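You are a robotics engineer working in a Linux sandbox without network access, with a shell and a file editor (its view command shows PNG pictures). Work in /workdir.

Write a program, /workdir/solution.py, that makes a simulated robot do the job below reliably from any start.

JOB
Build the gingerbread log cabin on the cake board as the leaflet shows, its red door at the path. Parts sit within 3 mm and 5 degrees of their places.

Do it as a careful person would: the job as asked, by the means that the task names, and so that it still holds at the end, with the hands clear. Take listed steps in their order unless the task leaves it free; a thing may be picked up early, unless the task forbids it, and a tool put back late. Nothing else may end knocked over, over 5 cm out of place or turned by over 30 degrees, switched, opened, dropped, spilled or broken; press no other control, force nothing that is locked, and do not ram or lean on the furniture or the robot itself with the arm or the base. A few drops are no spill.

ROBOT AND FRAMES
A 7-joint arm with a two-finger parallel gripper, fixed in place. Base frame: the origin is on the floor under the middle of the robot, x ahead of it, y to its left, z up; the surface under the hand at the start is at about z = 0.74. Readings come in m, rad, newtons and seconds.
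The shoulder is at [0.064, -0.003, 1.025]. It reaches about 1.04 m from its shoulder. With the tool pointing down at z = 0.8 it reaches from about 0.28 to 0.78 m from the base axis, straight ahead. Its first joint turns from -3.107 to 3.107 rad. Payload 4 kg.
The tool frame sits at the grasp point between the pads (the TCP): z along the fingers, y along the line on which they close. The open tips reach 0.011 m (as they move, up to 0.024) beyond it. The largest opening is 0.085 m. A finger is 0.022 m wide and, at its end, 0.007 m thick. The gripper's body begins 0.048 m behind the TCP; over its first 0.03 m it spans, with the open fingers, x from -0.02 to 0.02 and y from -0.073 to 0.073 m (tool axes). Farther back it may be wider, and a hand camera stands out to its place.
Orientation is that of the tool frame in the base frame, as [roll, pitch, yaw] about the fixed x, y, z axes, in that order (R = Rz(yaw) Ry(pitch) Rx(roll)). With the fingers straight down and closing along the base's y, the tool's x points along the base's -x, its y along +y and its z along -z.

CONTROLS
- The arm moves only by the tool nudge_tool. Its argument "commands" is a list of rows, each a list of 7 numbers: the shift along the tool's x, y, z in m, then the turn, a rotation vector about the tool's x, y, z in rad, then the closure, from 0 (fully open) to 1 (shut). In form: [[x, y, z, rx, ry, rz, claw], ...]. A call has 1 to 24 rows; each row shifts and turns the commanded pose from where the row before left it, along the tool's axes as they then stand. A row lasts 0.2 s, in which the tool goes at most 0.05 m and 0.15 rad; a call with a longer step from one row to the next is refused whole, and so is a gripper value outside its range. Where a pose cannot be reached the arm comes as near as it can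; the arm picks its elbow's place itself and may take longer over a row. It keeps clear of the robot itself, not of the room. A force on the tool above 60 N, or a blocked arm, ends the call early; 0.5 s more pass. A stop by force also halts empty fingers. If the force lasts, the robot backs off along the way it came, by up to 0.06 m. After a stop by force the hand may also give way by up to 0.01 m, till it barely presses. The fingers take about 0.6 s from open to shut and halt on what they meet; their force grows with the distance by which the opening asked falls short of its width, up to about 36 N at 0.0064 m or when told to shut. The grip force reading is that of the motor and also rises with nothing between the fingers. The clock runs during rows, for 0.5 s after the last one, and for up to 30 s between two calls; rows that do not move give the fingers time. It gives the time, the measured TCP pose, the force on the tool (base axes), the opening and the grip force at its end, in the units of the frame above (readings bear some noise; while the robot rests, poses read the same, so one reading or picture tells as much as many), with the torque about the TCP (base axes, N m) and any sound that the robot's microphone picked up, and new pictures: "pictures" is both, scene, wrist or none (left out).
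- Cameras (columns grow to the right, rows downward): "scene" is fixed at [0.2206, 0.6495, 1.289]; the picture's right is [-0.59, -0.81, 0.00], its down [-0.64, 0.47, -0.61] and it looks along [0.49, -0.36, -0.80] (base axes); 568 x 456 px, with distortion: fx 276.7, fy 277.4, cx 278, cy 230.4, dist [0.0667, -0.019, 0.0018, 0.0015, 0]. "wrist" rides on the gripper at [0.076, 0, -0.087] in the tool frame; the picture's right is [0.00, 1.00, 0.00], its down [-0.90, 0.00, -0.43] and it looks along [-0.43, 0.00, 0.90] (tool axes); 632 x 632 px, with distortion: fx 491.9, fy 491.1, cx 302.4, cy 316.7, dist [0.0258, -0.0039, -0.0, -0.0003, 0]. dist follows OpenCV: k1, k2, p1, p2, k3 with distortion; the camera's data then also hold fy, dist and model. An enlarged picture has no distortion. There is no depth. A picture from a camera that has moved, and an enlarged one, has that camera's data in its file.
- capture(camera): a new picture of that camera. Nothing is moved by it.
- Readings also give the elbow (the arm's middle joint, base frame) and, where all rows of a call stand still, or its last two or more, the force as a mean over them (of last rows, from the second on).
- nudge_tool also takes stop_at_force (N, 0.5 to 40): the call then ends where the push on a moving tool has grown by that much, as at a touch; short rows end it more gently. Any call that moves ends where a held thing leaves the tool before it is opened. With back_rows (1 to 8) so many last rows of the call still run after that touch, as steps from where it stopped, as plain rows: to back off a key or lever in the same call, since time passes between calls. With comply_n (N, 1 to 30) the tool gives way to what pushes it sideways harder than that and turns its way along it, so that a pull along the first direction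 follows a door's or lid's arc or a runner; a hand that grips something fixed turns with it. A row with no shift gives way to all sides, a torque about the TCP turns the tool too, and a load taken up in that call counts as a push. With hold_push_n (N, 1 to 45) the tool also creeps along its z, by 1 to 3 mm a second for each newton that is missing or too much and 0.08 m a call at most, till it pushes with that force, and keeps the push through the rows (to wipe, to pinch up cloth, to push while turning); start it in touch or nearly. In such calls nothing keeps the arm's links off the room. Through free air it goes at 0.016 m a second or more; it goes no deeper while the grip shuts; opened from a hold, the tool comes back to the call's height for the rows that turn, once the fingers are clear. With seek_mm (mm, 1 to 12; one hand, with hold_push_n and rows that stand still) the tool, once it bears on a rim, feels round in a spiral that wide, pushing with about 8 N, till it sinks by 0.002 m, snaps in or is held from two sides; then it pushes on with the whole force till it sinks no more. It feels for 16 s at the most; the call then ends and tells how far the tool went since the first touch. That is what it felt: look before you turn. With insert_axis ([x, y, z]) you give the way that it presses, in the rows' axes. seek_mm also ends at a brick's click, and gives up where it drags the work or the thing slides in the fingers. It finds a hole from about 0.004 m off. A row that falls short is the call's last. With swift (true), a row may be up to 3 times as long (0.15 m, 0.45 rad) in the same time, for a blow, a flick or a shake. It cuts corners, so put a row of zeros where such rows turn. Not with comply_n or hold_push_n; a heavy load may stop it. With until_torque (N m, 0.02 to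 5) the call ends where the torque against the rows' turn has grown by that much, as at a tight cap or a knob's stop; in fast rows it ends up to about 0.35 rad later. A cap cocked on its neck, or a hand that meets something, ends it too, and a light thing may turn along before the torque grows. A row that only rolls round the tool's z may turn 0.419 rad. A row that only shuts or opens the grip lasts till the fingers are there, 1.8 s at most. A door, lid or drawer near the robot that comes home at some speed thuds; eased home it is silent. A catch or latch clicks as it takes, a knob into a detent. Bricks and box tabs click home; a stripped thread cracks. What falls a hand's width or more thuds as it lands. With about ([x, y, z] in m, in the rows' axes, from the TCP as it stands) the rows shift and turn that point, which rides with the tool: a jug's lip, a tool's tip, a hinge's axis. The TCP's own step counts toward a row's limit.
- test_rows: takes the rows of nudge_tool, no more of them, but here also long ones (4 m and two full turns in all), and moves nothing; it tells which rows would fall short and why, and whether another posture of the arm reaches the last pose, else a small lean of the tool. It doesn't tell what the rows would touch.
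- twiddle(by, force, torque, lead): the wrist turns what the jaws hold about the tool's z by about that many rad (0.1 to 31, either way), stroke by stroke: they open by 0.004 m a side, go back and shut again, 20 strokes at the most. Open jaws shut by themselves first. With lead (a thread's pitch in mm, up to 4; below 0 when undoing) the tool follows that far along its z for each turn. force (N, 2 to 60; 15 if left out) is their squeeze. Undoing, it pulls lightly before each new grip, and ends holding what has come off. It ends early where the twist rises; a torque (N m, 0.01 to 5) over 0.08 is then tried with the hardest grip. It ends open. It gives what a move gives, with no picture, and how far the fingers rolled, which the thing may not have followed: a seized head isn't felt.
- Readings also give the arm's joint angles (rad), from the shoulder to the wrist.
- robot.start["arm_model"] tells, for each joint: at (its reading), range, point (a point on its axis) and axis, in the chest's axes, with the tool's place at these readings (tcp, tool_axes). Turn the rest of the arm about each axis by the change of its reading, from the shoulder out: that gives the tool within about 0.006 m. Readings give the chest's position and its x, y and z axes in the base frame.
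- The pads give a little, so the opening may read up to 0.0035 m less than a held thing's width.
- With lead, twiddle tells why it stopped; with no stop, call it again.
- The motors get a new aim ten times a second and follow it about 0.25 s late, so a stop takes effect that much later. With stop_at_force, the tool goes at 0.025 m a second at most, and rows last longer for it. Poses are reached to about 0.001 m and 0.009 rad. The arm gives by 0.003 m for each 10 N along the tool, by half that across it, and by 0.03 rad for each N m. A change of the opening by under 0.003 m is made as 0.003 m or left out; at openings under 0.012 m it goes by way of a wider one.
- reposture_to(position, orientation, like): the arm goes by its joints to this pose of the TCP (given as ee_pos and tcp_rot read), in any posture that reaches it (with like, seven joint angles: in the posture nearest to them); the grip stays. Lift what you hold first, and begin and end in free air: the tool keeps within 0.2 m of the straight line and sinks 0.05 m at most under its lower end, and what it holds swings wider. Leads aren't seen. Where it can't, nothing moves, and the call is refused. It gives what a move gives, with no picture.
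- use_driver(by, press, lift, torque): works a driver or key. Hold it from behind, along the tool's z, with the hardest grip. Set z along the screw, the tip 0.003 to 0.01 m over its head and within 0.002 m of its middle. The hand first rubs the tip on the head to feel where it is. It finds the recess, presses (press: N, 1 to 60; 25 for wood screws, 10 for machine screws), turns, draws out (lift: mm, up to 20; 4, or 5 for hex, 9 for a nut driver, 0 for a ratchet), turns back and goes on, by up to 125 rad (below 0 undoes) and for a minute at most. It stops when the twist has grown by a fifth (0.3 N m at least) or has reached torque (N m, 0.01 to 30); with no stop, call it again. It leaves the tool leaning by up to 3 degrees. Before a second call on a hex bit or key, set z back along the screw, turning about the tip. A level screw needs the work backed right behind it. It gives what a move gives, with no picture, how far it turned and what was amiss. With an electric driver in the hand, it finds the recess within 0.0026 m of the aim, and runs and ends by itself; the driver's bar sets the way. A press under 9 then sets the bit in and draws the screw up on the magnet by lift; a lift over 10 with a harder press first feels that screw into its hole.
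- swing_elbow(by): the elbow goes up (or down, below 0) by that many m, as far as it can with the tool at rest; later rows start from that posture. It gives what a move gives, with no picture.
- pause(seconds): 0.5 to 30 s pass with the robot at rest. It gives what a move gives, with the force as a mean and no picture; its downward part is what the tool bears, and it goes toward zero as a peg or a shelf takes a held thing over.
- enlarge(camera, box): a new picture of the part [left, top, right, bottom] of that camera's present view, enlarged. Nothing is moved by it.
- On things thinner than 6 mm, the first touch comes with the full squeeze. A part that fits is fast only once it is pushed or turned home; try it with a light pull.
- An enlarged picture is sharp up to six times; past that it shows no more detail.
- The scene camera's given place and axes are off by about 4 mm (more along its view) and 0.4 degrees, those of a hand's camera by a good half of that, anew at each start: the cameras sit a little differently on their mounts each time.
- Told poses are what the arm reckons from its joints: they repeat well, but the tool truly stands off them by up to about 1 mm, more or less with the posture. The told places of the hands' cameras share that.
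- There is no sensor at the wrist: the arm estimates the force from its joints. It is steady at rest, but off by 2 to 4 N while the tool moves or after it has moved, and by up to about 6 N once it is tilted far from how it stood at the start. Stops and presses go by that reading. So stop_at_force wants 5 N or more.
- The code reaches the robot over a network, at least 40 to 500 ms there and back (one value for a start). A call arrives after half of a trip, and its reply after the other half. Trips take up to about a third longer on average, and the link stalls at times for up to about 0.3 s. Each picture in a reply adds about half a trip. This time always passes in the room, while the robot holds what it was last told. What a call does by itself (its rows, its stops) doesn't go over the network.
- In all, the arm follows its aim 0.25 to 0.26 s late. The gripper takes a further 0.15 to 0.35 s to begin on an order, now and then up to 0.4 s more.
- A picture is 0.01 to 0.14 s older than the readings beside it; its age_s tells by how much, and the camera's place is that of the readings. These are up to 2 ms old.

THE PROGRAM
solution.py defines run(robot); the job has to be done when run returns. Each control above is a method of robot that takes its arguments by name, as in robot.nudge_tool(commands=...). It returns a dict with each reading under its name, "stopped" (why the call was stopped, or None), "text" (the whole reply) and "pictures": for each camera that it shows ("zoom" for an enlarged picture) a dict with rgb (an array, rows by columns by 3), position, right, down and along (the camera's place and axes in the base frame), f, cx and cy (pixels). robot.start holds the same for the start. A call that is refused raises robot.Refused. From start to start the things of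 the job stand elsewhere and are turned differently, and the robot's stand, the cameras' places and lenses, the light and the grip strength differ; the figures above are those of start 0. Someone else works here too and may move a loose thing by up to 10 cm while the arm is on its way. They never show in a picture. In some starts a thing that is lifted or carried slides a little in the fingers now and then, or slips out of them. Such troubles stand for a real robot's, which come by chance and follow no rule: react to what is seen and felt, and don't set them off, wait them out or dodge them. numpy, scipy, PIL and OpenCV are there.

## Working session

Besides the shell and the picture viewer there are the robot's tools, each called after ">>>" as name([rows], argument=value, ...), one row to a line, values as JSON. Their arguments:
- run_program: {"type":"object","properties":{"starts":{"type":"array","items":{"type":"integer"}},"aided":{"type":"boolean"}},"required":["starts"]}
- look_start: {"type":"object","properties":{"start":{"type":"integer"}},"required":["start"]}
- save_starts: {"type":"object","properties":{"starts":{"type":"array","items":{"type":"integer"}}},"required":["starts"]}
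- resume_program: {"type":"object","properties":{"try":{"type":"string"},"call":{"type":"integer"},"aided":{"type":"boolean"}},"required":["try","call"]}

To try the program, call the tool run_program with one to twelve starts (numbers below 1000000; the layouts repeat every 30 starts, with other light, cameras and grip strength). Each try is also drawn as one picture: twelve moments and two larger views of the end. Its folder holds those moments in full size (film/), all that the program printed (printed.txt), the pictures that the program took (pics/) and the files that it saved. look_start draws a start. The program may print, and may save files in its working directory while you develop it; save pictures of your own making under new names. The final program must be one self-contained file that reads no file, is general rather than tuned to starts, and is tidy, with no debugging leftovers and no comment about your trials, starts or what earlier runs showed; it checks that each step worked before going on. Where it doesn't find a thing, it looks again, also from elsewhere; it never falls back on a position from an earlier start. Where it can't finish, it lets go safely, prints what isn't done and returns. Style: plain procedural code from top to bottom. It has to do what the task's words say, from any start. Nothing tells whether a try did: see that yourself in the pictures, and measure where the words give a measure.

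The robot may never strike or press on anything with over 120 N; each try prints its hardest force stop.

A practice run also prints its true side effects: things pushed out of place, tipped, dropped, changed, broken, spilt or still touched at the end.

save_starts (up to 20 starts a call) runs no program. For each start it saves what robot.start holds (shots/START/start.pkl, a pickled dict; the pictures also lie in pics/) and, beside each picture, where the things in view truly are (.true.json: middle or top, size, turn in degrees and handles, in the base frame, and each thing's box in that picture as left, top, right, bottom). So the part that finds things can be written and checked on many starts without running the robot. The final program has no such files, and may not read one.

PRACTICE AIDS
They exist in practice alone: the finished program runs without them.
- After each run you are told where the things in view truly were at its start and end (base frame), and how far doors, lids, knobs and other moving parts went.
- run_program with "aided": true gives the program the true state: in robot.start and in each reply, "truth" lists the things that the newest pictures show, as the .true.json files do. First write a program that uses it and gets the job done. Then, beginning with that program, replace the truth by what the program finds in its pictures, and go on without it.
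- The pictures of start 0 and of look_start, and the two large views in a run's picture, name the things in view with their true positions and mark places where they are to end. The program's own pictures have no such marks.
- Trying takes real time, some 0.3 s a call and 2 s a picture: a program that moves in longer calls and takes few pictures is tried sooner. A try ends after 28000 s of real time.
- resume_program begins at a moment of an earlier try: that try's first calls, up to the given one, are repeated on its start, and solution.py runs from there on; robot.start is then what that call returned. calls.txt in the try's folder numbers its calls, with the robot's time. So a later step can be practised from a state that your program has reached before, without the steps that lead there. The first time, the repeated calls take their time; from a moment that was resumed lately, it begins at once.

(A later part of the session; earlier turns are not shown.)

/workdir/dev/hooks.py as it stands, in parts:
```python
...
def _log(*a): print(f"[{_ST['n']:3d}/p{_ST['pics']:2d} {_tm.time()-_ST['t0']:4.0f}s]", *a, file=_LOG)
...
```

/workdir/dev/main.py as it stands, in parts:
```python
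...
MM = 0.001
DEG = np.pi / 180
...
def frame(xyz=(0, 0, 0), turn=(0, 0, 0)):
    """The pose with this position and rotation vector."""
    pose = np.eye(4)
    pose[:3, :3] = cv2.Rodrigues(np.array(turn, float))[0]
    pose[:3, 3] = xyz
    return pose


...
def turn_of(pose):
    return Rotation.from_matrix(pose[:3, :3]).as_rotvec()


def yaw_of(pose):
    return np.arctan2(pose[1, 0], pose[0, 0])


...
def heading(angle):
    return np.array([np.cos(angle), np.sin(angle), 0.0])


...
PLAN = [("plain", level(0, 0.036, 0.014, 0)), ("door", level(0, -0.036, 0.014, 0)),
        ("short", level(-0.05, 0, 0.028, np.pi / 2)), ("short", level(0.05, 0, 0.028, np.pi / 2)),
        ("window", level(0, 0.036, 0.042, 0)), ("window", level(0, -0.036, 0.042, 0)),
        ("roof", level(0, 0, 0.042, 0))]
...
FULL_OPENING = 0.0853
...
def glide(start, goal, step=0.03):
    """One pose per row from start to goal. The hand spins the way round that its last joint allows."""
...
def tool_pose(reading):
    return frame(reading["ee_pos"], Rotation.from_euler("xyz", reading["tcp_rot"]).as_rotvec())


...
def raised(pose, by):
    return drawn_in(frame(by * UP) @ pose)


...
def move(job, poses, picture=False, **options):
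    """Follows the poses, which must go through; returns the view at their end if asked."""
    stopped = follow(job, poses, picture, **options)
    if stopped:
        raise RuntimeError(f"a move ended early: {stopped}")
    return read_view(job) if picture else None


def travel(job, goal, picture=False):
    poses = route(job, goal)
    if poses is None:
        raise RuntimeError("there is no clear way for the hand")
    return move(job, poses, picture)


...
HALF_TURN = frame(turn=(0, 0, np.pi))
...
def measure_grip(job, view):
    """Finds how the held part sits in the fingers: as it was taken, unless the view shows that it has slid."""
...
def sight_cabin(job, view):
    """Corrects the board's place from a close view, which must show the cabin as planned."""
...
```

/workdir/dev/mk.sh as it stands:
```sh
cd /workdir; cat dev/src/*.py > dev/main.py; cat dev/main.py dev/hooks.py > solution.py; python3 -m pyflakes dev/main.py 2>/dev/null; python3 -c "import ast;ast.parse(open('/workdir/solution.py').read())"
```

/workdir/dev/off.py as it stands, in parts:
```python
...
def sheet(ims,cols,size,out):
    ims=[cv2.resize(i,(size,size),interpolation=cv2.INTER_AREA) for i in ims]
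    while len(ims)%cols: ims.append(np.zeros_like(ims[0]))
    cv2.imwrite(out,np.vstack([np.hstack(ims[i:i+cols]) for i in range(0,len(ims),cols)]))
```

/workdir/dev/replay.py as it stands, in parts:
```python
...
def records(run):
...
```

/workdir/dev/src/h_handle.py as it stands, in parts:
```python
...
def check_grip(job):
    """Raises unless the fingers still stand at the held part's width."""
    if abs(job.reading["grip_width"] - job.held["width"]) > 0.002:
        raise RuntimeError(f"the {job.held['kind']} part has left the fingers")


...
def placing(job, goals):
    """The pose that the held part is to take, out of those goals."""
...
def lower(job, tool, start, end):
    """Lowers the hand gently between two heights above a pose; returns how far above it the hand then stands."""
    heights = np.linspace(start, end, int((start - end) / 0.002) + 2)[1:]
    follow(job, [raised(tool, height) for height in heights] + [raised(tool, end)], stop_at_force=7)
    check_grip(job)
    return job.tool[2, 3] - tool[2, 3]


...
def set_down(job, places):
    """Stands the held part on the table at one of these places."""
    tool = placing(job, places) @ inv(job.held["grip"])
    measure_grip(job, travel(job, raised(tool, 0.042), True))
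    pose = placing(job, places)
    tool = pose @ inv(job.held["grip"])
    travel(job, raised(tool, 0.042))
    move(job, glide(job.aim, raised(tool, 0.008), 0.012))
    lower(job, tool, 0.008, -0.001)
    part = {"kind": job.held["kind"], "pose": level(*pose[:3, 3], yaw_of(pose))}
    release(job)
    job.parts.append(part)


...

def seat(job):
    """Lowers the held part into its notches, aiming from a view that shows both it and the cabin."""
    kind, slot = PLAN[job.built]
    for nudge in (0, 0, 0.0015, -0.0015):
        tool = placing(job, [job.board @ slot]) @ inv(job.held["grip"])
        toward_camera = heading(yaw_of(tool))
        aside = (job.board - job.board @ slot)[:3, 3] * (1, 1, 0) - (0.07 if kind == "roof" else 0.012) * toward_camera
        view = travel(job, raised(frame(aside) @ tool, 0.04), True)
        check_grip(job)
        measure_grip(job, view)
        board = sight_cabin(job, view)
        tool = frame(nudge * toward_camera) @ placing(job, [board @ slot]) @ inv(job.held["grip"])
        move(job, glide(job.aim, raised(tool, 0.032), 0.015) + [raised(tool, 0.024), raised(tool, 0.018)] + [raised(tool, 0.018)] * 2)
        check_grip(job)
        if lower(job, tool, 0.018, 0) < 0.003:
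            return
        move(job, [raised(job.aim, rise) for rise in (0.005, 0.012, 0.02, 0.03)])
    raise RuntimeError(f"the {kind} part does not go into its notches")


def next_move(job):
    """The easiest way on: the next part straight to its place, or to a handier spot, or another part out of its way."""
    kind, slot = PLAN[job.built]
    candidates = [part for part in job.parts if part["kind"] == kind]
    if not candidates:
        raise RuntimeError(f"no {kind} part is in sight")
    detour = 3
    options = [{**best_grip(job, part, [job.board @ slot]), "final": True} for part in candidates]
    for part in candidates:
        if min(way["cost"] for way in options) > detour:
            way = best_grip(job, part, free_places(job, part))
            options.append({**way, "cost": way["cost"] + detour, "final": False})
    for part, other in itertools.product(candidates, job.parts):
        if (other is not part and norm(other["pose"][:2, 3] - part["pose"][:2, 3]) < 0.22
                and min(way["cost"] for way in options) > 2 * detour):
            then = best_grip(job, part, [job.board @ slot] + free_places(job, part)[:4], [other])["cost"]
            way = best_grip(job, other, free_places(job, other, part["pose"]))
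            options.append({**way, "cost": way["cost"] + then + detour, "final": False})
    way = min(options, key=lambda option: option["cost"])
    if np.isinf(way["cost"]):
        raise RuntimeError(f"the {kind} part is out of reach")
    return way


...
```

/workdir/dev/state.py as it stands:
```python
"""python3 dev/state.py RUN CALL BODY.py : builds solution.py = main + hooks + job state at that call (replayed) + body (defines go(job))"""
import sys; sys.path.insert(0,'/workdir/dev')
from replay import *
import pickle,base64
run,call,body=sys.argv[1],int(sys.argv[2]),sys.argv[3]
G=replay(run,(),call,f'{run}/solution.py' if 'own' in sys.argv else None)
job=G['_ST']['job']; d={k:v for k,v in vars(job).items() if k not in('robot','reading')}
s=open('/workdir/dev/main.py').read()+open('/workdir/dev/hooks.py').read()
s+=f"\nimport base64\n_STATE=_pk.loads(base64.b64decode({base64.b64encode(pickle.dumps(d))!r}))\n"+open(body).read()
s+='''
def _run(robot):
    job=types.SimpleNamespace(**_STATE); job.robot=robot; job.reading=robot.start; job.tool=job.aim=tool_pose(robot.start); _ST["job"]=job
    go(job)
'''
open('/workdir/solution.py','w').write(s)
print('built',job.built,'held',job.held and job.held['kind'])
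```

```bash
cd /workdir && cat runs/009_start0/log.txt | cut -c1-200 | head -20; python3 - <<'EOF'
import sys; sys.path.insert(0,'dev')
from replay import *
for n,kw,r in records('runs/009_start0')[2:]: print(r['text'][:900].replace('\n',' | ')); print()
EOF
```

```text
[  1/p 1   25s]   in hand [-0.2 -0.3 -0. ]mm [-0.  0.  0.]deg 157/7(t0.24)
[  1/p 1   25s]   cabin [-0.2 -0.2  0.1]mm [ 0. -0. -0.]deg 341/4(t-0.01)
[  3/p 1   29s] TRY 0 0 12 at 20: [ 0.  -0.3 19.7]
[  4/p 1   30s]     h 16 [ 0.2 -0.2 16.5] rot [ 0.   0.  -0.1] F [-0.6  0.3 -0.5] M [ -1. -15.  10.] 0.0124
[  5/p 1   31s]     h 12 [-0.2  0.4 15.6] rot [ 0.   0.  -0.1] F [ 0.1 -2.3  3.6] M [11.  2.  8.] 0.0128
[  6/p 1   31s]     h 9 [1.4 0.1 8.7] rot [ 0.  -0.1 -0.1] F [ 3.  -1.   0.8] M [ 14. -24.   2.] 0.0124
[  7/p 1   32s]     h 6 [1.3 0.2 8.5] rot [ 0.1  0.  -0.1] F [ 3.4 -3.4  4.9] M [ 16. -13.   5.] 0.0128
[  8/p 1   33s]     h 3 [1.2 0.3 8.5] rot [-0.1  0.  -0.1] F [ 4.1 -3.8 10.1] M [13. -9.  4.] 0.0128
[  9/p 1   35s]     h 0 [1.2 0.8 8.3] rot [-0.3  0.   0.1] F [ 4.  -6.1 17.1] M [7. 1. 3.] 0.0128
[ 10/p 1   36s] RAISED in move : a move ended early: the arm fell short
[ 10/p 1   36s] Traceback (most recent call last):
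  File "solution.py", line 1144, in run
    try: _run(_Rec(robot))
         ~~~~^^^^^^^^^^^^^
  File "solution.py", line 1172, in _run
    go(job)
    ~~^^^^^
  File "solution.py", line 1168, in go
    move(job, [raised(job.aim, rise) for rise in (0.005, 0.012, 0.02)])
    ~~~~^^^^^^^^^^^^^^^^^^^^^^^^^^^^^^^^^^^^^^^^^^^^^^^^^^^^^^^^^^^^^^^
time_s: 78.7 | ee_pos: [0.6018, 0.3314, 0.8039] | tcp_rot: [3.135, -0.178, 2.067] | contact_force: [0.8, -0.7, -1.5] | moment: [0.03, -0.07, 0.1] | grip_width: 0.0124 | finger_force: 13.5 | joint angles: [0.223, 1.077, -0.59, 1.037, 0.37, 1.124, 1.374] | elbow: [0.4211, 0.0761, 1.227] | joints allow a turn about the tool's z of: [5.061, -1.92] | chest position: [-0.0001, 0.0001, 1.0247] | chest axes: [[1.0, 0.0, 0.0], [0.0, 1.0, 0.0], [0.0, 0.0, 1.0]]

time_s: 80.1 | ee_pos: [0.6011, 0.3314, 0.8027] | tcp_rot: [3.142, -0.175, 2.189] | contact_force: [0.5, 0.5, -1.3] | mean force: [0.61, 0.43, -1.25] | moment: [-0.09, -0.24, 0.02] | grip_width: 0.0124 | finger_force: 13.8 | joint angles: [0.229, 1.101, -0.611, 0.991, 0.393, 1.178, 1.489] | elbow: [0.425, 0.0791, 1.2191] | joints allow a turn about the tool's z of: [5.061, -1.745] | chest position: [-0.0001, 0.0001, 1.0247] | chest axes: [[1.0, 0.0, 0.0], [0.0, 1.0, 0.0], [0.0, 0.0, 1.0]]

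time_s: 81.8 | ee_pos: [0.6013, 0.3314, 0.7995] | tcp_rot: [3.142, -0.175, 2.189] | contact_force: [-0.1, 0.7, -0.5] | mean force: [-0.07, 0.77, -0.48] | moment: [-0.01, -0.15, 0.1] | grip_width: 0.0124 | finger_force: 14.2 | joint angles: [0.23, 1.105, -0.609, 0.993, 0.394, 1.171, 1.489] | elbow: [0.4261, 0.0788, 1.217] | joints allow a turn about the tool's z of: [5.236, -1.745] | chest position: [-0.0001, 0.0001, 1.0247] | chest axes: [[1.0, 0.0, 0.0], [0.0, 1.0, 0.0], [0.0, 0.0, 1.0]]

time_s: 83.5 | ee_pos: [0.6016, 0.332, 0.7986] | tcp_rot: [3.142, -0.175, 2.189] | contact_force: [-1.8, -1.4, 3.6] | mean force: [-1.79, -1.33, 3.45] | moment: [0.11, 0.02, 0.08] | grip_width: 0.0128 | finger_force: 13.6 | joint angles: [0.23, 1.108, -0.607, 0.991, 0.394, 1.171, 1.489] | elbow: [0.4261, 0.0788, 1.216] | joints allow a turn about the tool's z of: [5.236, -1.745] | chest position: [-0.0002, 0.0, 1.0247] | chest axes: [[1.0, 0.0, 0.0001], [0.0, 1.0, 0.0001], [-0.0001, -0.0001, 1.0]]

time_s: 85.3 | ee_pos: [0.6022, 0.3306, 0.7917] | tcp_rot: [3.142, -0.173, 2.189] | contact_force: [0.9, -3.0, 0.8] | mean force: [0.71, -2.94, 0.69] | moment: [0.14, -0.24, 0.02] | grip_width: 0.0124 | finger_force: 13.3 | joint angles: [0.23, 1.115, -0.604, 0.998, 0.398, 1.157, 1.489] | elbow: [0.4283, 0.0791, 1.213] | joints allow a turn about the tool's z of: [5.236, -1.745] | chest position: [-0.0001, 0.0001, 1.0247] | chest axes: [[1.0, 0.0, 0.0], [0.0, 1.0, 0.0001], [0.0, -0.0001, 1.0]]

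time_s: 86.9 | ee_pos: [0.6023, 0.3307, 0.7915] | tcp_rot: [-3.14, -0.175, 2.189] | contact_force: [-0.8, -4.8, 4.9] | mean force: [-0.77, -4.83, 4.76] | moment: [0.16, -0.13, 0.05] | grip_width: 0.0128 | finger_force: 14.3 | joint angles: [0.23, 1.117, -0.606, 0.993, 0.396, 1.162, 1.492] | elbow: [0.4281, 0.0789, 1.2121] | joints allow a turn about the tool's z of: [5.236, -1.745] | chest position: [-0.0002, 0.0, 1.0247] | chest axes: [[1.0, 0.0, 0.0001], [0.0, 1.0, 0.0001], [-0.0001, -0.0001, 1.0]]

time_s: 88.7 | ee_pos: [0.6023, 0.3308, 0.7915] | tcp_rot: [3.14, -0.175, 2.189] | contact_force: [-0.7, -5.5, 10.1] | mean force: [-0.71, -5.56, 10.1] | moment: [0.13, -0.09, 0.04] | grip_width: 0.0128 | finger_force: 13.7 | joint angles: [0.229, 1.115, -0.606, 0.998, 0.398, 1.155, 1.491] | elbow: [0.4279, 0.0789, 1.2132] | joints allow a turn about the tool's z of: [5.236, -1.745] | chest position: [-0.0003, -0.0001, 1.0247] | chest axes: [[1.0, 0.0, 0.0002], [0.0, 1.0, 0.0002], [-0.0002, -0.0002, 1.0]]

time_s: 90.9 | ee_pos: [0.6026, 0.3311, 0.7913] | tcp_rot: [3.136, -0.175, 2.187] | contact_force: [-2.6, -6.8, 17.1] | mean force: [-2.85, -7.03, 17.21] | moment: [0.07, 0.01, 0.03] | grip_width: 0.0128 | finger_force: 14.3 | joint angles: [0.229, 1.115, -0.604, 1.0, 0.398, 1.152, 1.489] | elbow: [0.4279, 0.0789, 1.2132] | joints allow a turn about the tool's z of: [5.236, -1.745] | chest position: [-0.0005, -0.0002, 1.0247] | chest axes: [[1.0, 0.0, 0.0004], [0.0, 1.0, 0.0003], [-0.0004, -0.0003, 1.0]]

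time_s: 92.5 | ee_pos: [0.6003, 0.3325, 0.7996] | tcp_rot: [-3.14, -0.176, 2.188] | contact_force: [0.5, -0.7, -3.0] | moment: [0.04, 0.09, -0.14] | grip_width: 0.0124 | finger_force: 15.9 | joint angles: [0.232, 1.105, -0.607, 0.993, 0.391, 1.173, 1.489] | elbow: [0.4258, 0.0801, 1.2171] | joints allow a turn about the tool's z of: [5.236, -1.745] | chest position: [-0.0001, 0.0001, 1.0247] | chest axes: [[1.0, 0.0, 0.0], [0.0, 1.0, 0.0], [0.0, 0.0, 1.0]]
```

```bash
cd /workdir && ls runs/009_start0/film runs/009_start0/pics; cat shots/0/pics/000_scene.true.json | head -c 1500; python3 - <<'EOF'
import sys; sys.path.insert(0,'dev')
from replay import *
for i,(n,kw,r) in enumerate(records('runs/008_start0')[11:21],11): print(i,r['ee_pos'],r['tcp_rot'],r['contact_force'],r['grip_width'])
EOF
```

```text
runs/009_start0/film:
00_0s.png
01_10s.png
02_18s.png
03_34s.png
04_42s.png
05_47s.png
06_53s.png
07_58s.png
08_68s.png
09_85s.png
10_91s.png
11_93s.png

runs/009_start0/pics:
027_wrist.json
027_wrist.png
028_wrist.json
028_wrist.png
{"time_s": 0.0, "things": [{"name": "cake board", "centre": [0.574, 0.313, 0.764], "size": [0.22, 0.17, 0.048], "yaw": -55.0, "tilt": 0, "foot_top_z": [0.74, 0.788], "box": [254, 173, 341, 251]}, {"name": "door log", "centre": [0.384, 0.454, 0.754], "size": [0.144, 0.013, 0.028], "yaw": -41.0, "tilt": 0, "foot_top_z": [0.74, 0.768], "box": [301, 258, 311, 329]}, {"name": "long log", "centre": [0.642, 0.079, 0.754], "size": [0.144, 0.013, 0.028], "yaw": 119.0, "tilt": 0, "foot_top_z": [0.74, 0.768], "box": [338, 140, 356, 176]}, {"name": "short log", "centre": [0.35, 0.587, 0.754], "size": [0.116, 0.013, 0.028], "yaw": -12.0, "tilt": 0, "foot_top_z": [0.74, 0.768], "box": [246, 314, 277, 383]}, {"name": "window log", "centre": [0.326, 0.429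, 0.754], "size": [0.144, 0.013, 0.028], "yaw": -45.0, "tilt": 0, "foot_top_z": [0.74, 0.768], "box": [329, 272, 340, 347]}, {"name": "short log", "centre": [0.829, 0.049, 0.754], "size": [0.116, 0.013, 0.028], "yaw": 64.0, "tilt": 0, "foot_top_z": [0.74, 0.768], "box": [296, 118, 332, 131]}, {"name": "window log", "centre": [0.459, 0.502, 0.754], "size": [0.144, 0.013, 0.028], "yaw": 161.0, "tilt": 0, "foot_top_z": [0.74, 0.768], "box": [254, 247, 279, 312]}, {"name": "cabin roof", "centre": [0.745, 0.169, 0.784], "size": [0.144, 0.126, 0.089], "yaw": 37.0, "tilt": 0, "foot_top_z": [0.74, 0.829], "box": [273, 126, 329, 170]}, {"name": "cabin leaflet", "centre": [0.712, 0.43, 0.888], "size": [0.42, 0.115, 0.296], "yaw": -45.0, "tilt": 0, "fo11 [0.6501, 0.0614, 0.8591] [3.141, -0.178, 2.079] [-0.5, 0.3, -0.7] 0.06
12 [0.6462, 0.069, 0.8148] [3.141, -0.178, 2.087] [-0.1, -0.9, -1.3] 0.0291
13 [0.6419, 0.075, 0.7706] [3.142, -0.175, 2.082] [1.2, -1.0, -1.1] 0.0291
14 [0.642, 0.075, 0.7709] [3.142, -0.175, 2.082] [1.3, -1.2, -1.2] 0.0128
15 [0.6421, 0.0751, 0.813] [3.14, -0.173, 2.082] [-0.3, -1.1, -2.4] 0.0128
16 [0.5698, 0.3048, 0.8489] [3.138, -0.181, -0.7] [0.5, -0.3, -1.2] 0.0124
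17 [0.5632, 0.3261, 0.8222] [3.14, -0.176, -0.951] [0.3, -0.7, 0.7] 0.0124
18 [0.6005, 0.3312, 0.8175] [-3.133, -0.201, 2.061] [-1.2, 0.0, -0.9] 0.0124
19 [0.6021, 0.3313, 0.8035] [-3.138, -0.194, 2.184] [-1.4, -0.9, 1.0] 0.0124
20 [0.6019, 0.3326, 0.7984] [-3.134, -0.19, 2.19] [1.3, -0.3, -0.9] 0.0128
```

View /workdir/runs/009_start0/film.png

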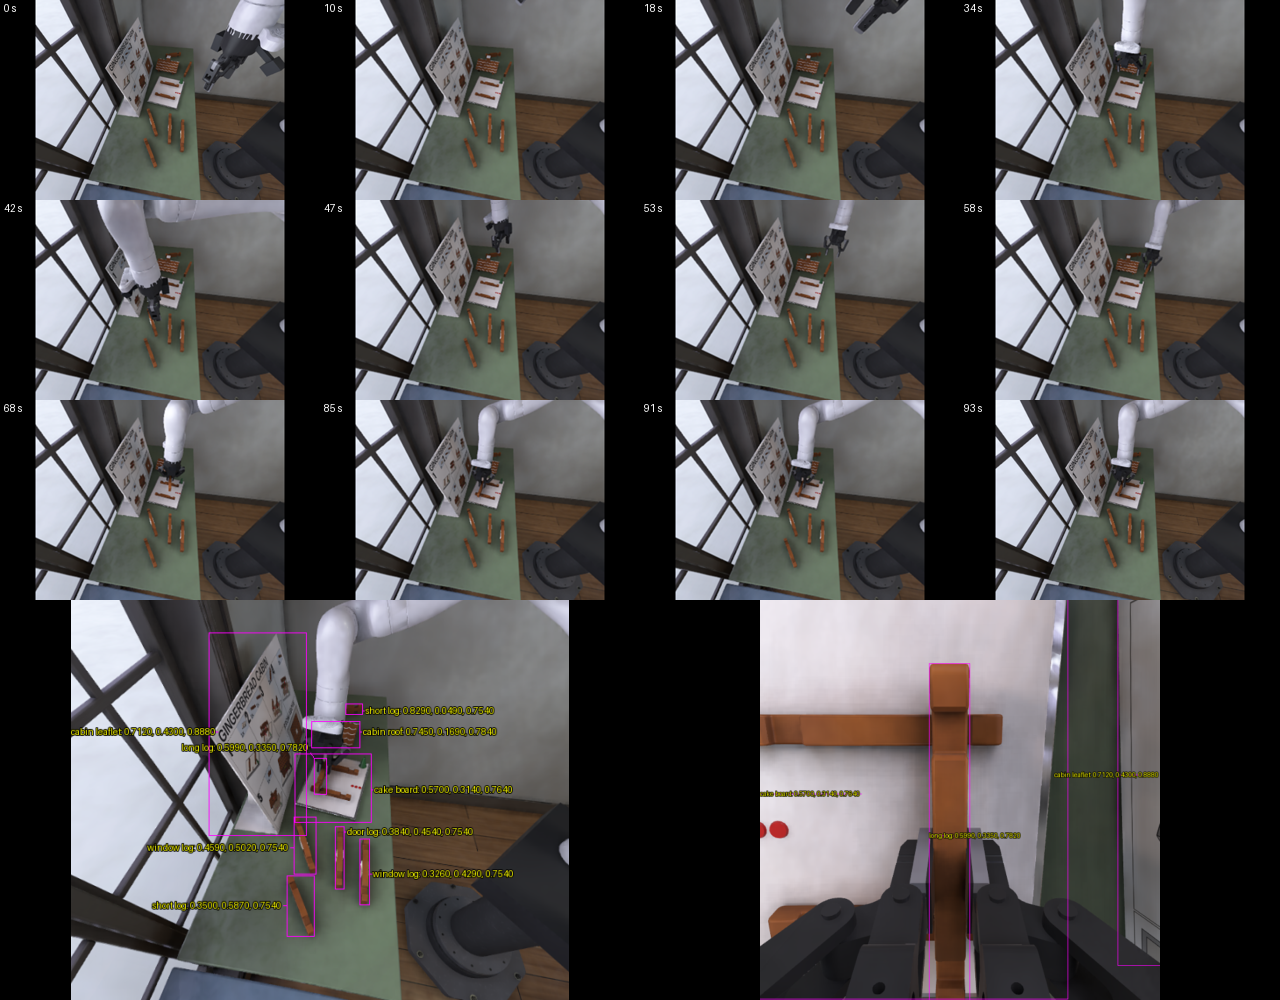

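```bash
cd /workdir && cat > dev/x1.py <<'EOF'
def raw(job, poses, **o):
    aim = job.aim; claw = 1 - job.opening / FULL_OPENING
    steps = [inv(a) @ b for a, b in zip([aim] + poses, poses)]
    job.reading = job.robot.nudge_tool(commands=[[float(v) for v in (*s[:3, 3], *turn_of(s), claw)] for s in steps], pictures="none", **o)
    job.tool = tool_pose(job.reading); job.aim = poses[-1]
    return job.reading["stopped"]
def go(job):
    kind, slot = PLAN[job.built]
    opts = [slot, slot @ HALF_TURN]
    slot = min(opts, key=lambda s: norm(turn_of(inv(job.tool) @ job.board @ s @ inv(job.held["grip"]))))
    for dx, dy, F in [(0,0,9),(1.5,0,9),(-1.5,0,9),(0,1.5,9),(0,-1.5,9),(0,0,9)]:
        tool = job.board @ slot @ inv(job.held["grip"])
        view = move(job, glide(job.aim, raised(tool, 0.035), 0.015), True)
        measure_grip(job, view)
        board = sight_cabin(job, view)
        tool0 = board @ slot @ inv(job.held["grip"])
        tool = frame(board[:3,:3] @ (dx*MM, dy*MM, 0)) @ tool0
        rel = lambda: np.round(board[:3,:3].T @ ((job.tool @ job.held["grip"])[:3,3] - (board@slot)[:3,3])*1000,1)
        move(job, glide(job.aim, raised(tool, 0.02), 0.008) + [raised(tool, 0.02)] * 2)
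        _log("TRY", dx, dy, F, "at 20:", rel())
        for h in (16, 12, 9, 6, 3, 0, -2):
            s = raw(job, [raised(tool, (h+1.5)*MM), raised(tool, h*MM), raised(tool, h*MM), raised(tool, h*MM)])
            f = board[:3,:3].T @ job.reading["contact_force"]
            _log("    h", h, rel(), "rot", turn_of(inv(tool0) @ job.tool)/DEG, "F", f, job.reading["grip_width"])
            if abs(f[2]) > F or s: break
        raw(job, [raised(tool, rise*MM) for rise in np.linspace(h,24,10)])
EOF
python3 dev/state.py runs/008_start0 17 dev/x1.py
```

```text
built 0 held plain
```

>>> resume_program(try="008_start0", call=17)

```text
start 0: the program ran to its end; ended at 180 s after 60 calls; force stops 0; side effects: gc plain is still touched; picture: runs/010_start0/film.png
truly, at the start (base frame, m): cake board middle [0.574, 0.313, 0.764], turned -55.0 degrees; door log middle [0.384, 0.454, 0.754], turned -41.0 degrees; long log middle [0.642, 0.079, 0.754], turned 119.0 degrees; short log middle [0.35, 0.587, 0.754], turned -12.0 degrees; window log middle [0.326, 0.429, 0.754], turned -45.0 degrees; short log middle [0.829, 0.049, 0.754], turned 64.0 degrees; window log middle [0.459, 0.502, 0.754], turned 161.0 degrees; cabin roof middle [0.745, 0.169, 0.784], turned 37.0 degrees; cabin leaflet middle [0.712, 0.43, 0.888], turned -45.0 degrees
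truly, at the end (base frame, m): cake board middle [0.573, 0.314, 0.764], turned -55.0 degrees; door log middle [0.384, 0.454, 0.754], turned -41.0 degrees; long log middle [0.602, 0.335, 0.788], turned -55.0 degrees; short log middle [0.35, 0.587, 0.754], turned -12.0 degrees; window log middle [0.326, 0.429, 0.754], turned -45.0 degrees; short log middle [0.829, 0.049, 0.754], turned 64.0 degrees; window log middle [0.459, 0.502, 0.754], turned 161.0 degrees; cabin roof middle [0.745, 0.169, 0.784], turned 37.0 degrees; cabin leaflet middle [0.712, 0.43, 0.888], turned -45.0 degrees
```

```bash
cd /workdir && cat runs/010_start0/log.txt | cut -c15-200 | head -70
```

```text
]   in hand [-0.2 -0.3 -0. ]mm [-0. -0.  0.]deg 155/7(t0.24)
]   cabin [-0.2 -0.2  0.1]mm [ 0. -0.  0.]deg 341/4(t-0.01)
] TRY 0 0 9 at 20: [ 0.2 -0.  20.2]
]     h 16 [ 0.2 -0.  16.2] rot [-0.1  0.1 -0.1] F [ 1.8  1.5 -1.2] 0.0124
]     h 12 [ 0.2  0.1 12. ] rot [-0.1  0.1 -0.1] F [ 0.6  0.2 -0.5] 0.0124
]     h 9 [0.4 0.2 8.8] rot [-0.1  0.1 -0.1] F [ 0.4  0.6 -0.8] 0.0124
]     h 6 [0.3 0.  5.2] rot [-0.1  0.1 -0.1] F [0.1 0.9 0.1] 0.0124
]     h 3 [0.2 0.2 2.9] rot [-0.1  0.1 -0.1] F [ 0.5  0.4 -0.6] 0.0124
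]     h 0 [0.  0.3 1.4] rot [-0.1 -0.1 -0.2] F [ 1.  -0.3  2.9] 0.0128
]     h -2 [0.  0.5 1.4] rot [ 0.  -0.  -0.1] F [ 1.7 -0.7  5. ] 0.0128
]   in hand [ 0.  -0.1  0. ]mm [ 0. -0. -0.]deg 160/6(t0.25)
]   cabin [0.  0.2 0.1]mm [0. 0. 0.]deg 394/9(t0.03)
] TRY 1.5 0 9 at 20: [ 0.7 -0.  19.7]
]     h 16 [ 1.9  0.1 15.8] rot [-0.1  0.1 -0.1] F [ 2.1 -1.2 -0.5] 0.0128
]     h 12 [ 1.7  0.3 11.7] rot [-0.1  0.1 -0.1] F [ 2.6 -1.2 -1.1] 0.0124
]     h 9 [1.6 0.5 8.3] rot [-0.1  0.1 -0.1] F [ 1.9 -0.5 -0.3] 0.0124
]     h 6 [0.5 0.2 6.5] rot [-0.   0.  -0.1] F [-0.3 -0.5  3.1] 0.0128
]     h 3 [ 0.7 -0.4  1.7] rot [ 0.2 -0.3 -0. ] F [-1.1  1.2 -0. ] 0.0124
]     h 0 [0.9 0.7 1.2] rot [ 0.3 -0.1 -0. ] F [0.2 0.7 2.5] 0.0124
]     h -2 [1.  0.8 1.2] rot [ 0.3 -0.1 -0. ] F [ 0.1 -0.8  6. ] 0.0128
]   in hand [-0.3 -0.1 -0. ]mm [ 0.  0. -0.]deg 157/4(t0.25)
]   cabin [ 0.5 -0.1  0.2]mm [ 0.  -0.  -0.1]deg 337/15(t0.04)
] TRY -1.5 0 9 at 20: [-2.  -0.1 19. ]
]     h 16 [-1.8 -0.1 15.7] rot [-0.3 -0.1  0.3] F [ 0.6 -1.3 -1.8] 0.0124
]     h 12 [-1.7 -0.3 11.3] rot [-0.3 -0.1  0.3] F [ 1.7 -1.2 -1.5] 0.0124
]     h 9 [-1.9  0.1  8.8] rot [-0.3 -0.1  0.3] F [ 1.3 -0.6 -1.3] 0.0124
]     h 6 [-1.2  0.3  5.8] rot [-0.2 -0.1  0.4] F [ 4.3 -0.6  0.5] 0.0124
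]     h 3 [-1.2 -0.5  2.6] rot [-0.3  0.1  0.2] F [ 3.7 -0.7 -0.6] 0.0124
]     h 0 [-1.3 -0.3  1. ] rot [-0.2 -0.1  0.3] F [ 3.3 -2.   1.1] 0.0128
]     h -2 [-1.4 -0.2  1. ] rot [-0.3 -0.1  0.3] F [ 3.4 -5.   4. ] 0.0128
]   in hand [ 0.7  0.3 -0.4]mm [-0.   0.9  0.1]deg 153/11(t0.27) 159/5(t0.21)
]   cabin [-0.8 -0.3 -0.3]mm [ 0. -0. -0.]deg 334/7(t0.04)
] TRY 0 1.5 9 at 20: [-0.2  1.2 19.3]
]     h 16 [-0.1  1.1 15.2] rot [ 0.1  0.2 -0. ] F [-0.2 -1.2 -1. ] 0.0124
]     h 12 [-0.2  1.3 11.1] rot [ 0.1  0.2 -0. ] F [-0.1 -1.   0.8] 0.0124
]     h 9 [-0.2  1.7  8.1] rot [ 0.1  0.2 -0. ] F [ 0.6 -0.   0.3] 0.0124
]     h 6 [-0.2  1.3  6.6] rot [ 0.1 -0.1 -0.1] F [ 0.4 -1.5  3.3] 0.0128
]     h 3 [-0.2  0.9  1.9] rot [ 0.   0.2 -0. ] F [ 0.6 -3.8  1.5] 0.0128
]     h 0 [-0.1  1.   1.5] rot [-0. -0. -0.] F [ 0.9 -6.   5.4] 0.0128
]     h -2 [-0.2  1.1  0.6] rot [ 0.1 -0.1 -0. ] F [ 0.5 -4.3  5.9] 0.0128
]   in hand [-0.2  0.3 -0. ]mm [-0.  0.  0.]deg 164/5(t0.23)
]   cabin [ 0.1  0.8 -0.1]mm [ 0. -0. -0.]deg 343/1(t-0.02)
] TRY 0 -1.5 9 at 20: [-0.3 -1.6 18.8]
]     h 16 [-0.4 -1.2 14.8] rot [ 0.  -0.3 -0.1] F [ 1.9  0.8 -0.6] 0.0128
]     h 12 [-0.2 -1.3 10.7] rot [ 0.  -0.3 -0.1] F [ 0.5  0.5 -0.3] 0.0128
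]     h 9 [-0.1 -1.   7.9] rot [ 0.  -0.3 -0.1] F [0.3 0.1 0.6] 0.0128
]     h 6 [-1.1 -0.5  5.1] rot [ 0.1 -0.2 -0.2] F [0.3 2.6 2. ] 0.0124
]     h 3 [-0.6 -0.6  2.7] rot [ 0.2 -0.2 -0.2] F [-1.   3.5  1.7] 0.0124
]     h 0 [-0.5 -0.8  0.6] rot [ 0.1 -0.1 -0.2] F [-1.2  2.2  4. ] 0.0128
]     h -2 [-0.5 -0.8  0.6] rot [-0.  -0.1 -0.2] F [-1.3 -0.8  8.1] 0.0128
]   in hand [-0.1 -0.2 -0. ]mm [ 0.  -0.  -0.1]deg 160/7(t0.22)
]   cabin [-0.3 -1.   0.1]mm [ 0.  0. -0.]deg 394/14(t-0.02)
] TRY 0 0 9 at 20: [-0.8 -0.2 19. ]
]     h 16 [-0.4  0.1 14.7] rot [ 0.  -0.3 -0.1] F [-0.2 -1.2  0.1] 0.0128
]     h 12 [-0.6  0.3 10.6] rot [ 0.  -0.3 -0.1] F [-0.9  0.1 -0.6] 0.0128
]     h 9 [-0.4  0.4  7.6] rot [ 0.  -0.3 -0.1] F [-1.1  0.8 -0.8] 0.0128
]     h 6 [-0.4  0.5  5.3] rot [ 0.  -0.3 -0.1] F [-1.1  0.4 -1.3] 0.0128
]     h 3 [-0.5  0.3  1.7] rot [ 0.  -0.3 -0.1] F [-0.2 -0.3  0. ] 0.0128
]     h 0 [-0.5  0.9  0.6] rot [ 0.  -0.2 -0.1] F [-0.  -1.9  3.9] 0.0128
]     h -2 [-0.4  0.9  0.6] rot [ 0.  -0.2 -0.1] F [-0.1 -3.3  6.8] 0.0128
] end
```

```bash
cd /workdir && python3 - <<'EOF'
p='dev/src/h_handle.py'; s=open(p).read()
a=s.index("def seat(job):"); b=s.index("def next_move")
s=s[:a]+'''def seat(job):
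    """Lowers the held part into its notches, aiming from a view that shows both it and the cabin."""
    kind, slot = PLAN[job.built]
    for nudge in (0, 0, 0.0015, -0.0015):
        goal = inv(job.board) @ placing(job, [job.board @ slot])
        tool = job.board @ goal @ inv(job.held["grip"])
        toward_camera = heading(yaw_of(tool))
        aside = (job.board - job.board @ slot)[:3, 3] * (1, 1, 0) - (0.07 if kind == "roof" else 0.012) * toward_camera
        view = travel(job, raised(frame(aside) @ tool, 0.04), True)
        check_grip(job)
        measure_grip(job, view)
        tool = frame(nudge * toward_camera) @ sight_cabin(job, view) @ goal @ inv(job.held["grip"])
        move(job, glide(job.aim, raised(tool, 0.032), 0.015) + [raised(tool, 0.024), raised(tool, 0.018)] + [raised(tool, 0.018)] * 2)
        check_grip(job)
        if lower(job, tool, 0.018, 0) < 0.0035:
            return
        move(job, [raised(job.aim, rise) for rise in (0.005, 0.012, 0.02, 0.03)])
    raise RuntimeError(f"the {kind} part does not go into its notches")


'''+s[b:]
s=s.replace("[raised(tool, end)], stop_at_force=7)","[raised(tool, end)], stop_at_force=10)")
s=s.replace('''    tool = placing(job, places) @ inv(job.held["grip"])
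    measure_grip(job, travel(job, raised(tool, 0.042), True))
    pose = placing(job, places)
    tool = pose @ inv(job.held["grip"])
''','''    pose = placing(job, places)
    measure_grip(job, travel(job, raised(pose @ inv(job.held["grip"]), 0.042), True))
    tool = pose @ inv(job.held["grip"])
''')
open(p,'w').write(s)
EOF
sh dev/mk.sh
```

```text
(no output)
```

>>> run_program(starts=[0])

```text
start 0: the program crashed; ended at 228 s after 69 calls; force stops 0; side effects: gc window1 is still touched; picture: runs/011_start0/film.png
truly, at the start (base frame, m): cake board middle [0.574, 0.313, 0.764], turned -55.0 degrees; door log middle [0.384, 0.454, 0.754], turned -41.0 degrees; long log middle [0.642, 0.079, 0.754], turned 119.0 degrees; short log middle [0.35, 0.587, 0.754], turned -12.0 degrees; window log middle [0.326, 0.429, 0.754], turned -45.0 degrees; short log middle [0.829, 0.049, 0.754], turned 64.0 degrees; window log middle [0.459, 0.502, 0.754], turned 161.0 degrees; cabin roof middle [0.745, 0.169, 0.784], turned 37.0 degrees; cabin leaflet middle [0.712, 0.43, 0.888], turned -45.0 degrees
truly, at the end (base frame, m): cake board middle [0.574, 0.313, 0.764], turned -55.0 degrees; door log middle [0.544, 0.292, 0.766], turned 126.0 degrees; long log middle [0.603, 0.334, 0.766], turned -55.0 degrees; short log middle [0.545, 0.354, 0.78], turned -144.0 degrees; window log middle [0.326, 0.429, 0.754], turned -45.0 degrees; short log middle [0.603, 0.273, 0.78], turned 35.0 degrees; window log middle [0.564, 0.324, 0.833], turned -54.0 degrees; cabin roof middle [0.745, 0.169, 0.784], turned 37.0 degrees; cabin leaflet middle [0.712, 0.43, 0.888], turned -45.0 degrees
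Traceback (most recent call last):
  File "solution.py", line 1143, in run
    try: _run(_Rec(robot))
         ~~~~^^^^^^^^^^^^^
  File "solution.py", line 1080, in run
    build_on(job)
    ~~~~~~~~^^^^^
  File "solution.py", line 1116, in g
    try: r = f(*a, **k)
             ~^^^^^^^^^
  File "solution.py", line 1065, in build_on
    seat(job)
    ~~~~^^^^^
  File "solution.py", line 1116, in g
    try: r = f(*a, **k)
             ~^^^^^^^^^
  File "solution.py", line 1027, in seat
    measure_grip(job, view)
    ~~~~~~~~~~~~^^^^^^^^^^^
  File "solution.py", line 1116, in g
    try: r = f(*a, **k)
             ~^^^^^^^^^
  File "solution.py", line 965, in measure_grip
    raise RuntimeError(f"the {held['kind']} part cannot be made out in the fingers")
RuntimeError: the window part cannot be made out in the fingers
```

```bash
cd /workdir; cat runs/011_start0/log.txt | cut -c1-170 | head -70
```

```text
[  8/p 6   13s] study 3 views board [572.  313.4 751.8]mm [  0.    0.  -54.5]deg mount [ 0.4  1.  -2.4]mm [-0.1 -0.  -0.1]deg 1386/3(t0.11)
[ 10/p 8   22s] survey built 0 roof [742.8 169.6] 37; plain [640.   78.9] 119; window [456.5 502.2] 161; door [381.5 453.4] 139; window [323.4 428.6] 135; short [828.2  4
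[ 10/p 8   22s] == next 0 plain final cost 0.9 pitch 10 skew [ 0. -0.  0.] open 29
[ 11/p 9   24s]   changes 0 mm2 451/1(t0.00)
[ 15/p10   27s]   picked: moved [ 0.3 -0.6  0. ] off plan [-0.3  0.  -0.2]mm [0.  0.2 0. ]deg width 0.0128 0.0128 force 14.0 [0.4, -1.3, -1.7] 401/53(t0.02)
[ 17/p11   31s]   in hand [-1.2 -1.  -0.2]mm [-0.  -0.   0.1]deg 162/3(t0.19)
[ 17/p11   31s]   cabin [ 0.2  0.2 -0.3]mm [-0.  0. -0.]deg 317/0(t0.04)
[ 19/p11   34s]   lowered to 0.0 off [ 0.3 -0. ] force [1.9, -0.2, -0.5] [0.794, 1.049, 0.372, 1.049, -0.169, 1.08, -1.478]
[ 22/p12   36s]   cabin [-0.1 -0.2  0.4]mm [ 0.   0.  -0.1]deg 808/6(t0.05)
[ 22/p12   36s] == next 1 door final cost 0.6 pitch 0 skew [0. 0. 0.] open 29
[ 24/p13   39s]   changes 0 mm2 444/1(t0.25)
[ 28/p14   43s]   picked: moved [ 0.8 -0.5  0. ] off plan [-0.6  0.  -0.3]mm [0.  0.1 0. ]deg width 0.0124 0.0124 force 13.7 [0.2, -0.9, -1.5] 371/45(t0.07)
[ 30/p15   48s]   in hand [-1.2 -1.  -0.8]mm [0.  0.4 0. ]deg 124/9(t0.29) 129/3(t0.22)
[ 30/p15   48s]   cabin [-0.2 -0.1 -0. ]mm [0.  0.1 0. ]deg 541/9(t0.14)
[ 32/p15   50s]   lowered to 0.7 off [ 0.6 -0. ] force [-0.9, -1.1, 1.6] [0.721, 0.892, 0.335, 1.398, -0.333, 0.906, -1.251]
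[ 35/p16   53s]   cabin [-0.   0.2 -0.4]mm [-0.   0.   0.2]deg 789/77(t0.11)
[ 35/p16   53s] == next 2 short final cost 0.6 pitch 0 skew [0. 0. 0.] open 29
[ 37/p17   56s]   changes 0 mm2 363/0(t0.05)
[ 41/p18   60s]   picked: moved [ 0.7 -0.8  0. ] off plan [-0.6  0.  -1.2]mm [ 0.  -0.2  0. ]deg width 0.0128 0.0128 force 14.4 [-0.3, -0.6, -1.1] 319/69(t0.12)
[ 42/p19   63s]   in hand [ 2.4  0.9 -8.2]mm [ -0.  -12.5   0.1]deg 75/82(t0.25) 71/91(t0.17) 116/10(t0.23)
[ 42/p19   63s]   cabin [ 0.1 -0.2  0.7]mm [ 0.1  0.  -0.1]deg 760/18(t0.16)
[ 44/p19   67s]   lowered to 3.9 off [1.4 0.4] force [-1.3, -2.7, 6.7] [0.635, 1.086, 0.021, 0.848, -0.017, 1.414, -0.002]
[ 46/p20   69s]   in hand [-4.3 -0.2  2.4]mm [-0.   0.9 -0. ]deg 68/45(t0.14) 44/72(t0.05) 55/64(t0.21)
[ 46/p20   69s]   cabin [-0.1 -0.3  0. ]mm [ 0.1  0.  -0. ]deg 793/70(t0.21)
[ 48/p20   72s]   lowered to -0.3 off [0.3 0.2] force [1.2, -1.4, -0.8] [0.635, 1.089, 0.016, 0.857, -0.012, 1.389, -0.005]
[ 51/p21   75s]   cabin [-0.   0.3 -0. ]mm [ 0.1 -0.2  0.2]deg 785/18(t0.18)
[ 51/p21   75s] == next 3 short final cost 2.2 pitch 20 skew [0. 0. 0.] open 29
[ 52/p22   77s]   changes 0 mm2 359/0(t0.02)
[ 56/p23   81s]   picked: moved [-1.5 -1.4  0. ] off plan [-0.2  0.   1. ]mm [0.  0.3 0. ]deg width 0.0128 0.0128 force 17.1 [0.4, -2.0, -2.8] 450/1(t0.09)
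[ 57/p24   84s]   in hand [-0.5  1.  -0.2]mm [-0.  0.  0.]deg 132/6(t0.20)
[ 57/p24   84s]   cabin [-0.  -0.4  0.2]mm [ 0.  -0.  -0.1]deg 702/15(t0.11)
[ 59/p24   87s]   lowered to 0.5 off [-0.6  0.3] force [-1.2, -0.6, -1.7] [0.415, 0.759, -0.023, 1.676, -0.129, 0.37, 0.3]
[ 62/p25   90s]   cabin [-0.5  0.2 -1.3]mm [ 0.  -0.1  0. ]deg 845/22(t0.02)
[ 62/p25   90s] == next 4 window final cost 0.6 pitch 0 skew [0. 0. 0.] open 29
[ 63/p26   93s]   changes 0 mm2 439/3(t0.00)
[ 67/p27   97s]   picked: moved [ 0.7 -0.2  0. ] off plan [-1.   0.   0.9]mm [ 0. -0.  0.]deg width 0.0128 0.0128 force 13.8 [-0.3, -2.7, -1.2] 385/50(t0.05)
[ 69/p28  103s] RAISED in measure_grip : the window part cannot be made out in the fingers
[ 69/p28  103s] Traceback (most recent call last):
  File "solution.py", line 1143, in run
    try: _run(_Rec(robot))
         ~~~~^^^^^^^^^^^^^
  File "solution.py", line 1080, in run
    build_on(job)
    ~~~~~~~~^^^^^
  File "solution.py", line 1116, in g
    try: r = f(*a, **k)
             ~^^^^^^^^^
  File "solution.py", line 1065, in build_on
    seat(job)
    ~~~~^^^^^
  File "solution.py", line 1116, in g
    try: r = f(*a, **k)
             ~^^^^^^^^^
  File "solution.py", line 1027, in seat
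    measure_grip(job, view)
    ~~~~~~~~~~~~^^^^^^^^^^^
  File "solution.py", line 1116, in g
    try: r = f(*a, **k)
             ~^^^^^^^^^
  File "solution.py", line 965, in measure_grip
    raise RuntimeError(f"the {held['kind']} part cannot be made out in the fingers")
RuntimeError: the window part cannot be made out in the fingers
```

```bash
cd /workdir && python3 - <<'EOF'
import sys; sys.path.insert(0,'dev')
from replay import *
rec=records('runs/011_start0')
f={r['pictures']['wrist']['k']:r['pictures']['wrist']['file'] for n,kw,r in rec if 'wrist' in r['pictures']}
sheet([cv2.imread(f[k]) for k in (18,19,20,24,27,28)],3,560,'dev/a.png')
EOF
```

```text
(no output)
```

View /workdir/dev/a.png

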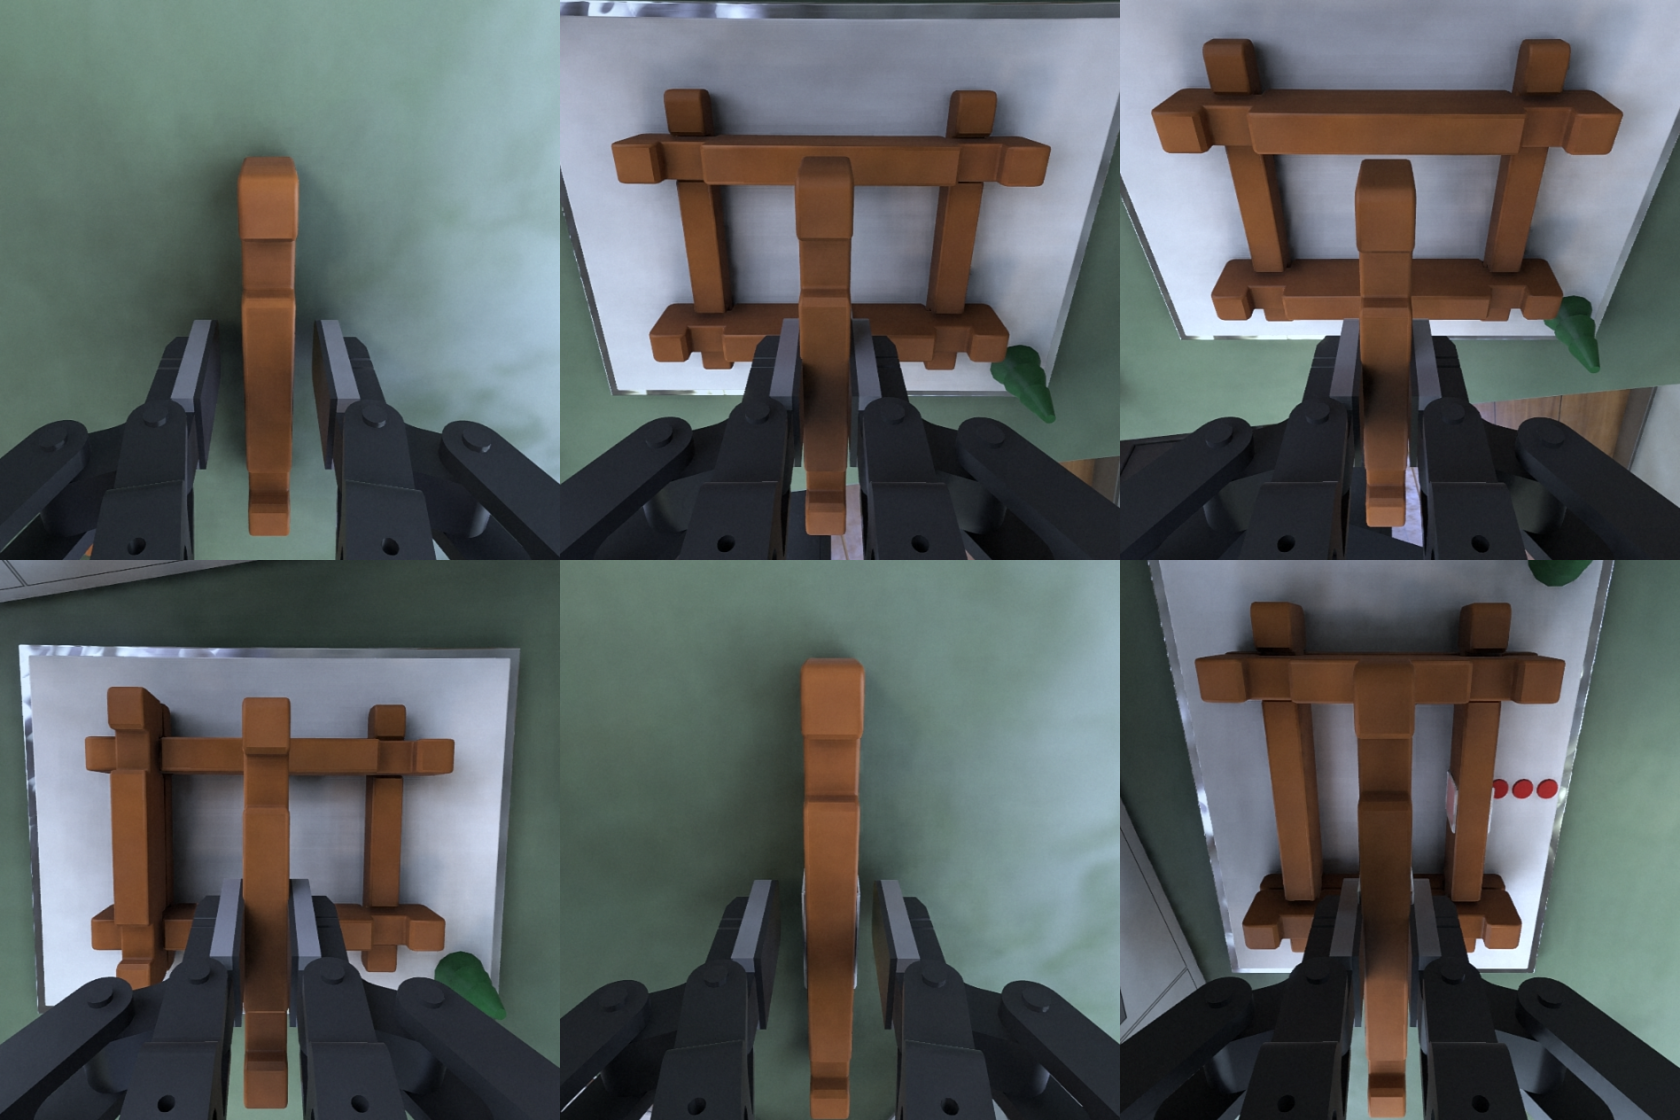

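```bash
cd /workdir && python3 - <<'EOF'
import sys; sys.path.insert(0,'dev')
from replay import *
rec=records('runs/011_start0')
f={r['pictures']['wrist']['k']:r['pictures']['wrist']['file'] for n,kw,r in rec if 'wrist' in r['pictures']}
for k,row in ((10,115),(11,115),(10,290),(11,290)):
    im=cv2.imread(f[k])[...,::-1].astype(float)
    p=im[row-3:row+4].mean(0)
    for c0 in (266,326):
        print(k,row,c0); print(p[c0-4:c0+14].T.round().astype(int))
EOF
```

```text
10 115 266
[[ 91  91  90  91  90  89  89  89  88  89  92 103 105 127 141 147 148 151]
 [110 110 109 109 108 107 107 107 107 106 105 102  82  88  93  97  98  99]
 [101 101 101 101 100  99  99  99  98  97  95  88  61  60  62  63  62  63]]
10 115 326
[[145 145 144 146 146 146 145 145 145 145 144 142 140 140 135 122 104 100]
 [ 95  95  94  95  95  95  93  94  94  94  94  92  91  91  88  83  80  96]
 [ 63  62  61  62  63  62  60  61  62  63  62  61  61  64  63  59  60  81]]
11 115 266
[[108 109 110 108 111 110 102 106 108 105 104 103 103 103 103 102 102 103]
 [115 116 116 111 109  95  74  70  70  68  67  67  66  66  67  67  67  68]
 [128 128 128 123 116  92  59  48  45  42  41  41  40  40  41  40  40  41]]
11 115 326
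[[ 97  97  97  95  95  95  95  90  81  92  97  92  91  91  91  90  89  90]
 [ 63  63  63  61  61  62  63  62  59  82  95  94  94  95  95  94  94  94]
 [ 39  38  39  38  39  40  41  42  48  79 100 102 102 103 102 103 102 103]]
10 290 266
[[ 59  58  59  60  59  59  59  59  59  58  57  59  59  63  75 110 139 144]
 [ 69  68  68  68  68  68  68  68  68  66  66  67  66  64  62  78  93  92]
 [ 61  60  61  61  60  61  60  61  60  59  59  59  59  54  48  55  63  59]]
10 290 326
[[129 128 128 129 129 130 130 131 135 152 156 157 157 134  81  58  54  54]
 [ 83  82  82  82  82  83  83  83  85 101 103 105 108  99  67  60  64  66]
 [ 53  52  52  52  52  53  52  51  52  66  68  71  77  74  51  51  57  59]]
11 290 266
[[176 174 174 174 173 172 173 176 177  99  80  82  81  80  87  86  86  86]
 [184 183 183 182 182 181 182 183 179  88  56  53  51  50  56  54  54  54]
 [205 203 204 203 202 202 202 202 192  90  45  33  30  28  34  33  32  33]]
11 290 326
[[ 86  81  81  80  77  74 122 167 161 157 155 155 155 156 156 155 154 156]
 [ 56  52  53  52  51  55 114 168 168 166 163 163 163 163 164 163 163 163]
 [ 36  31  33  33  36  48 117 180 184 181 179 179 179 179 180 179 178 178]]
```

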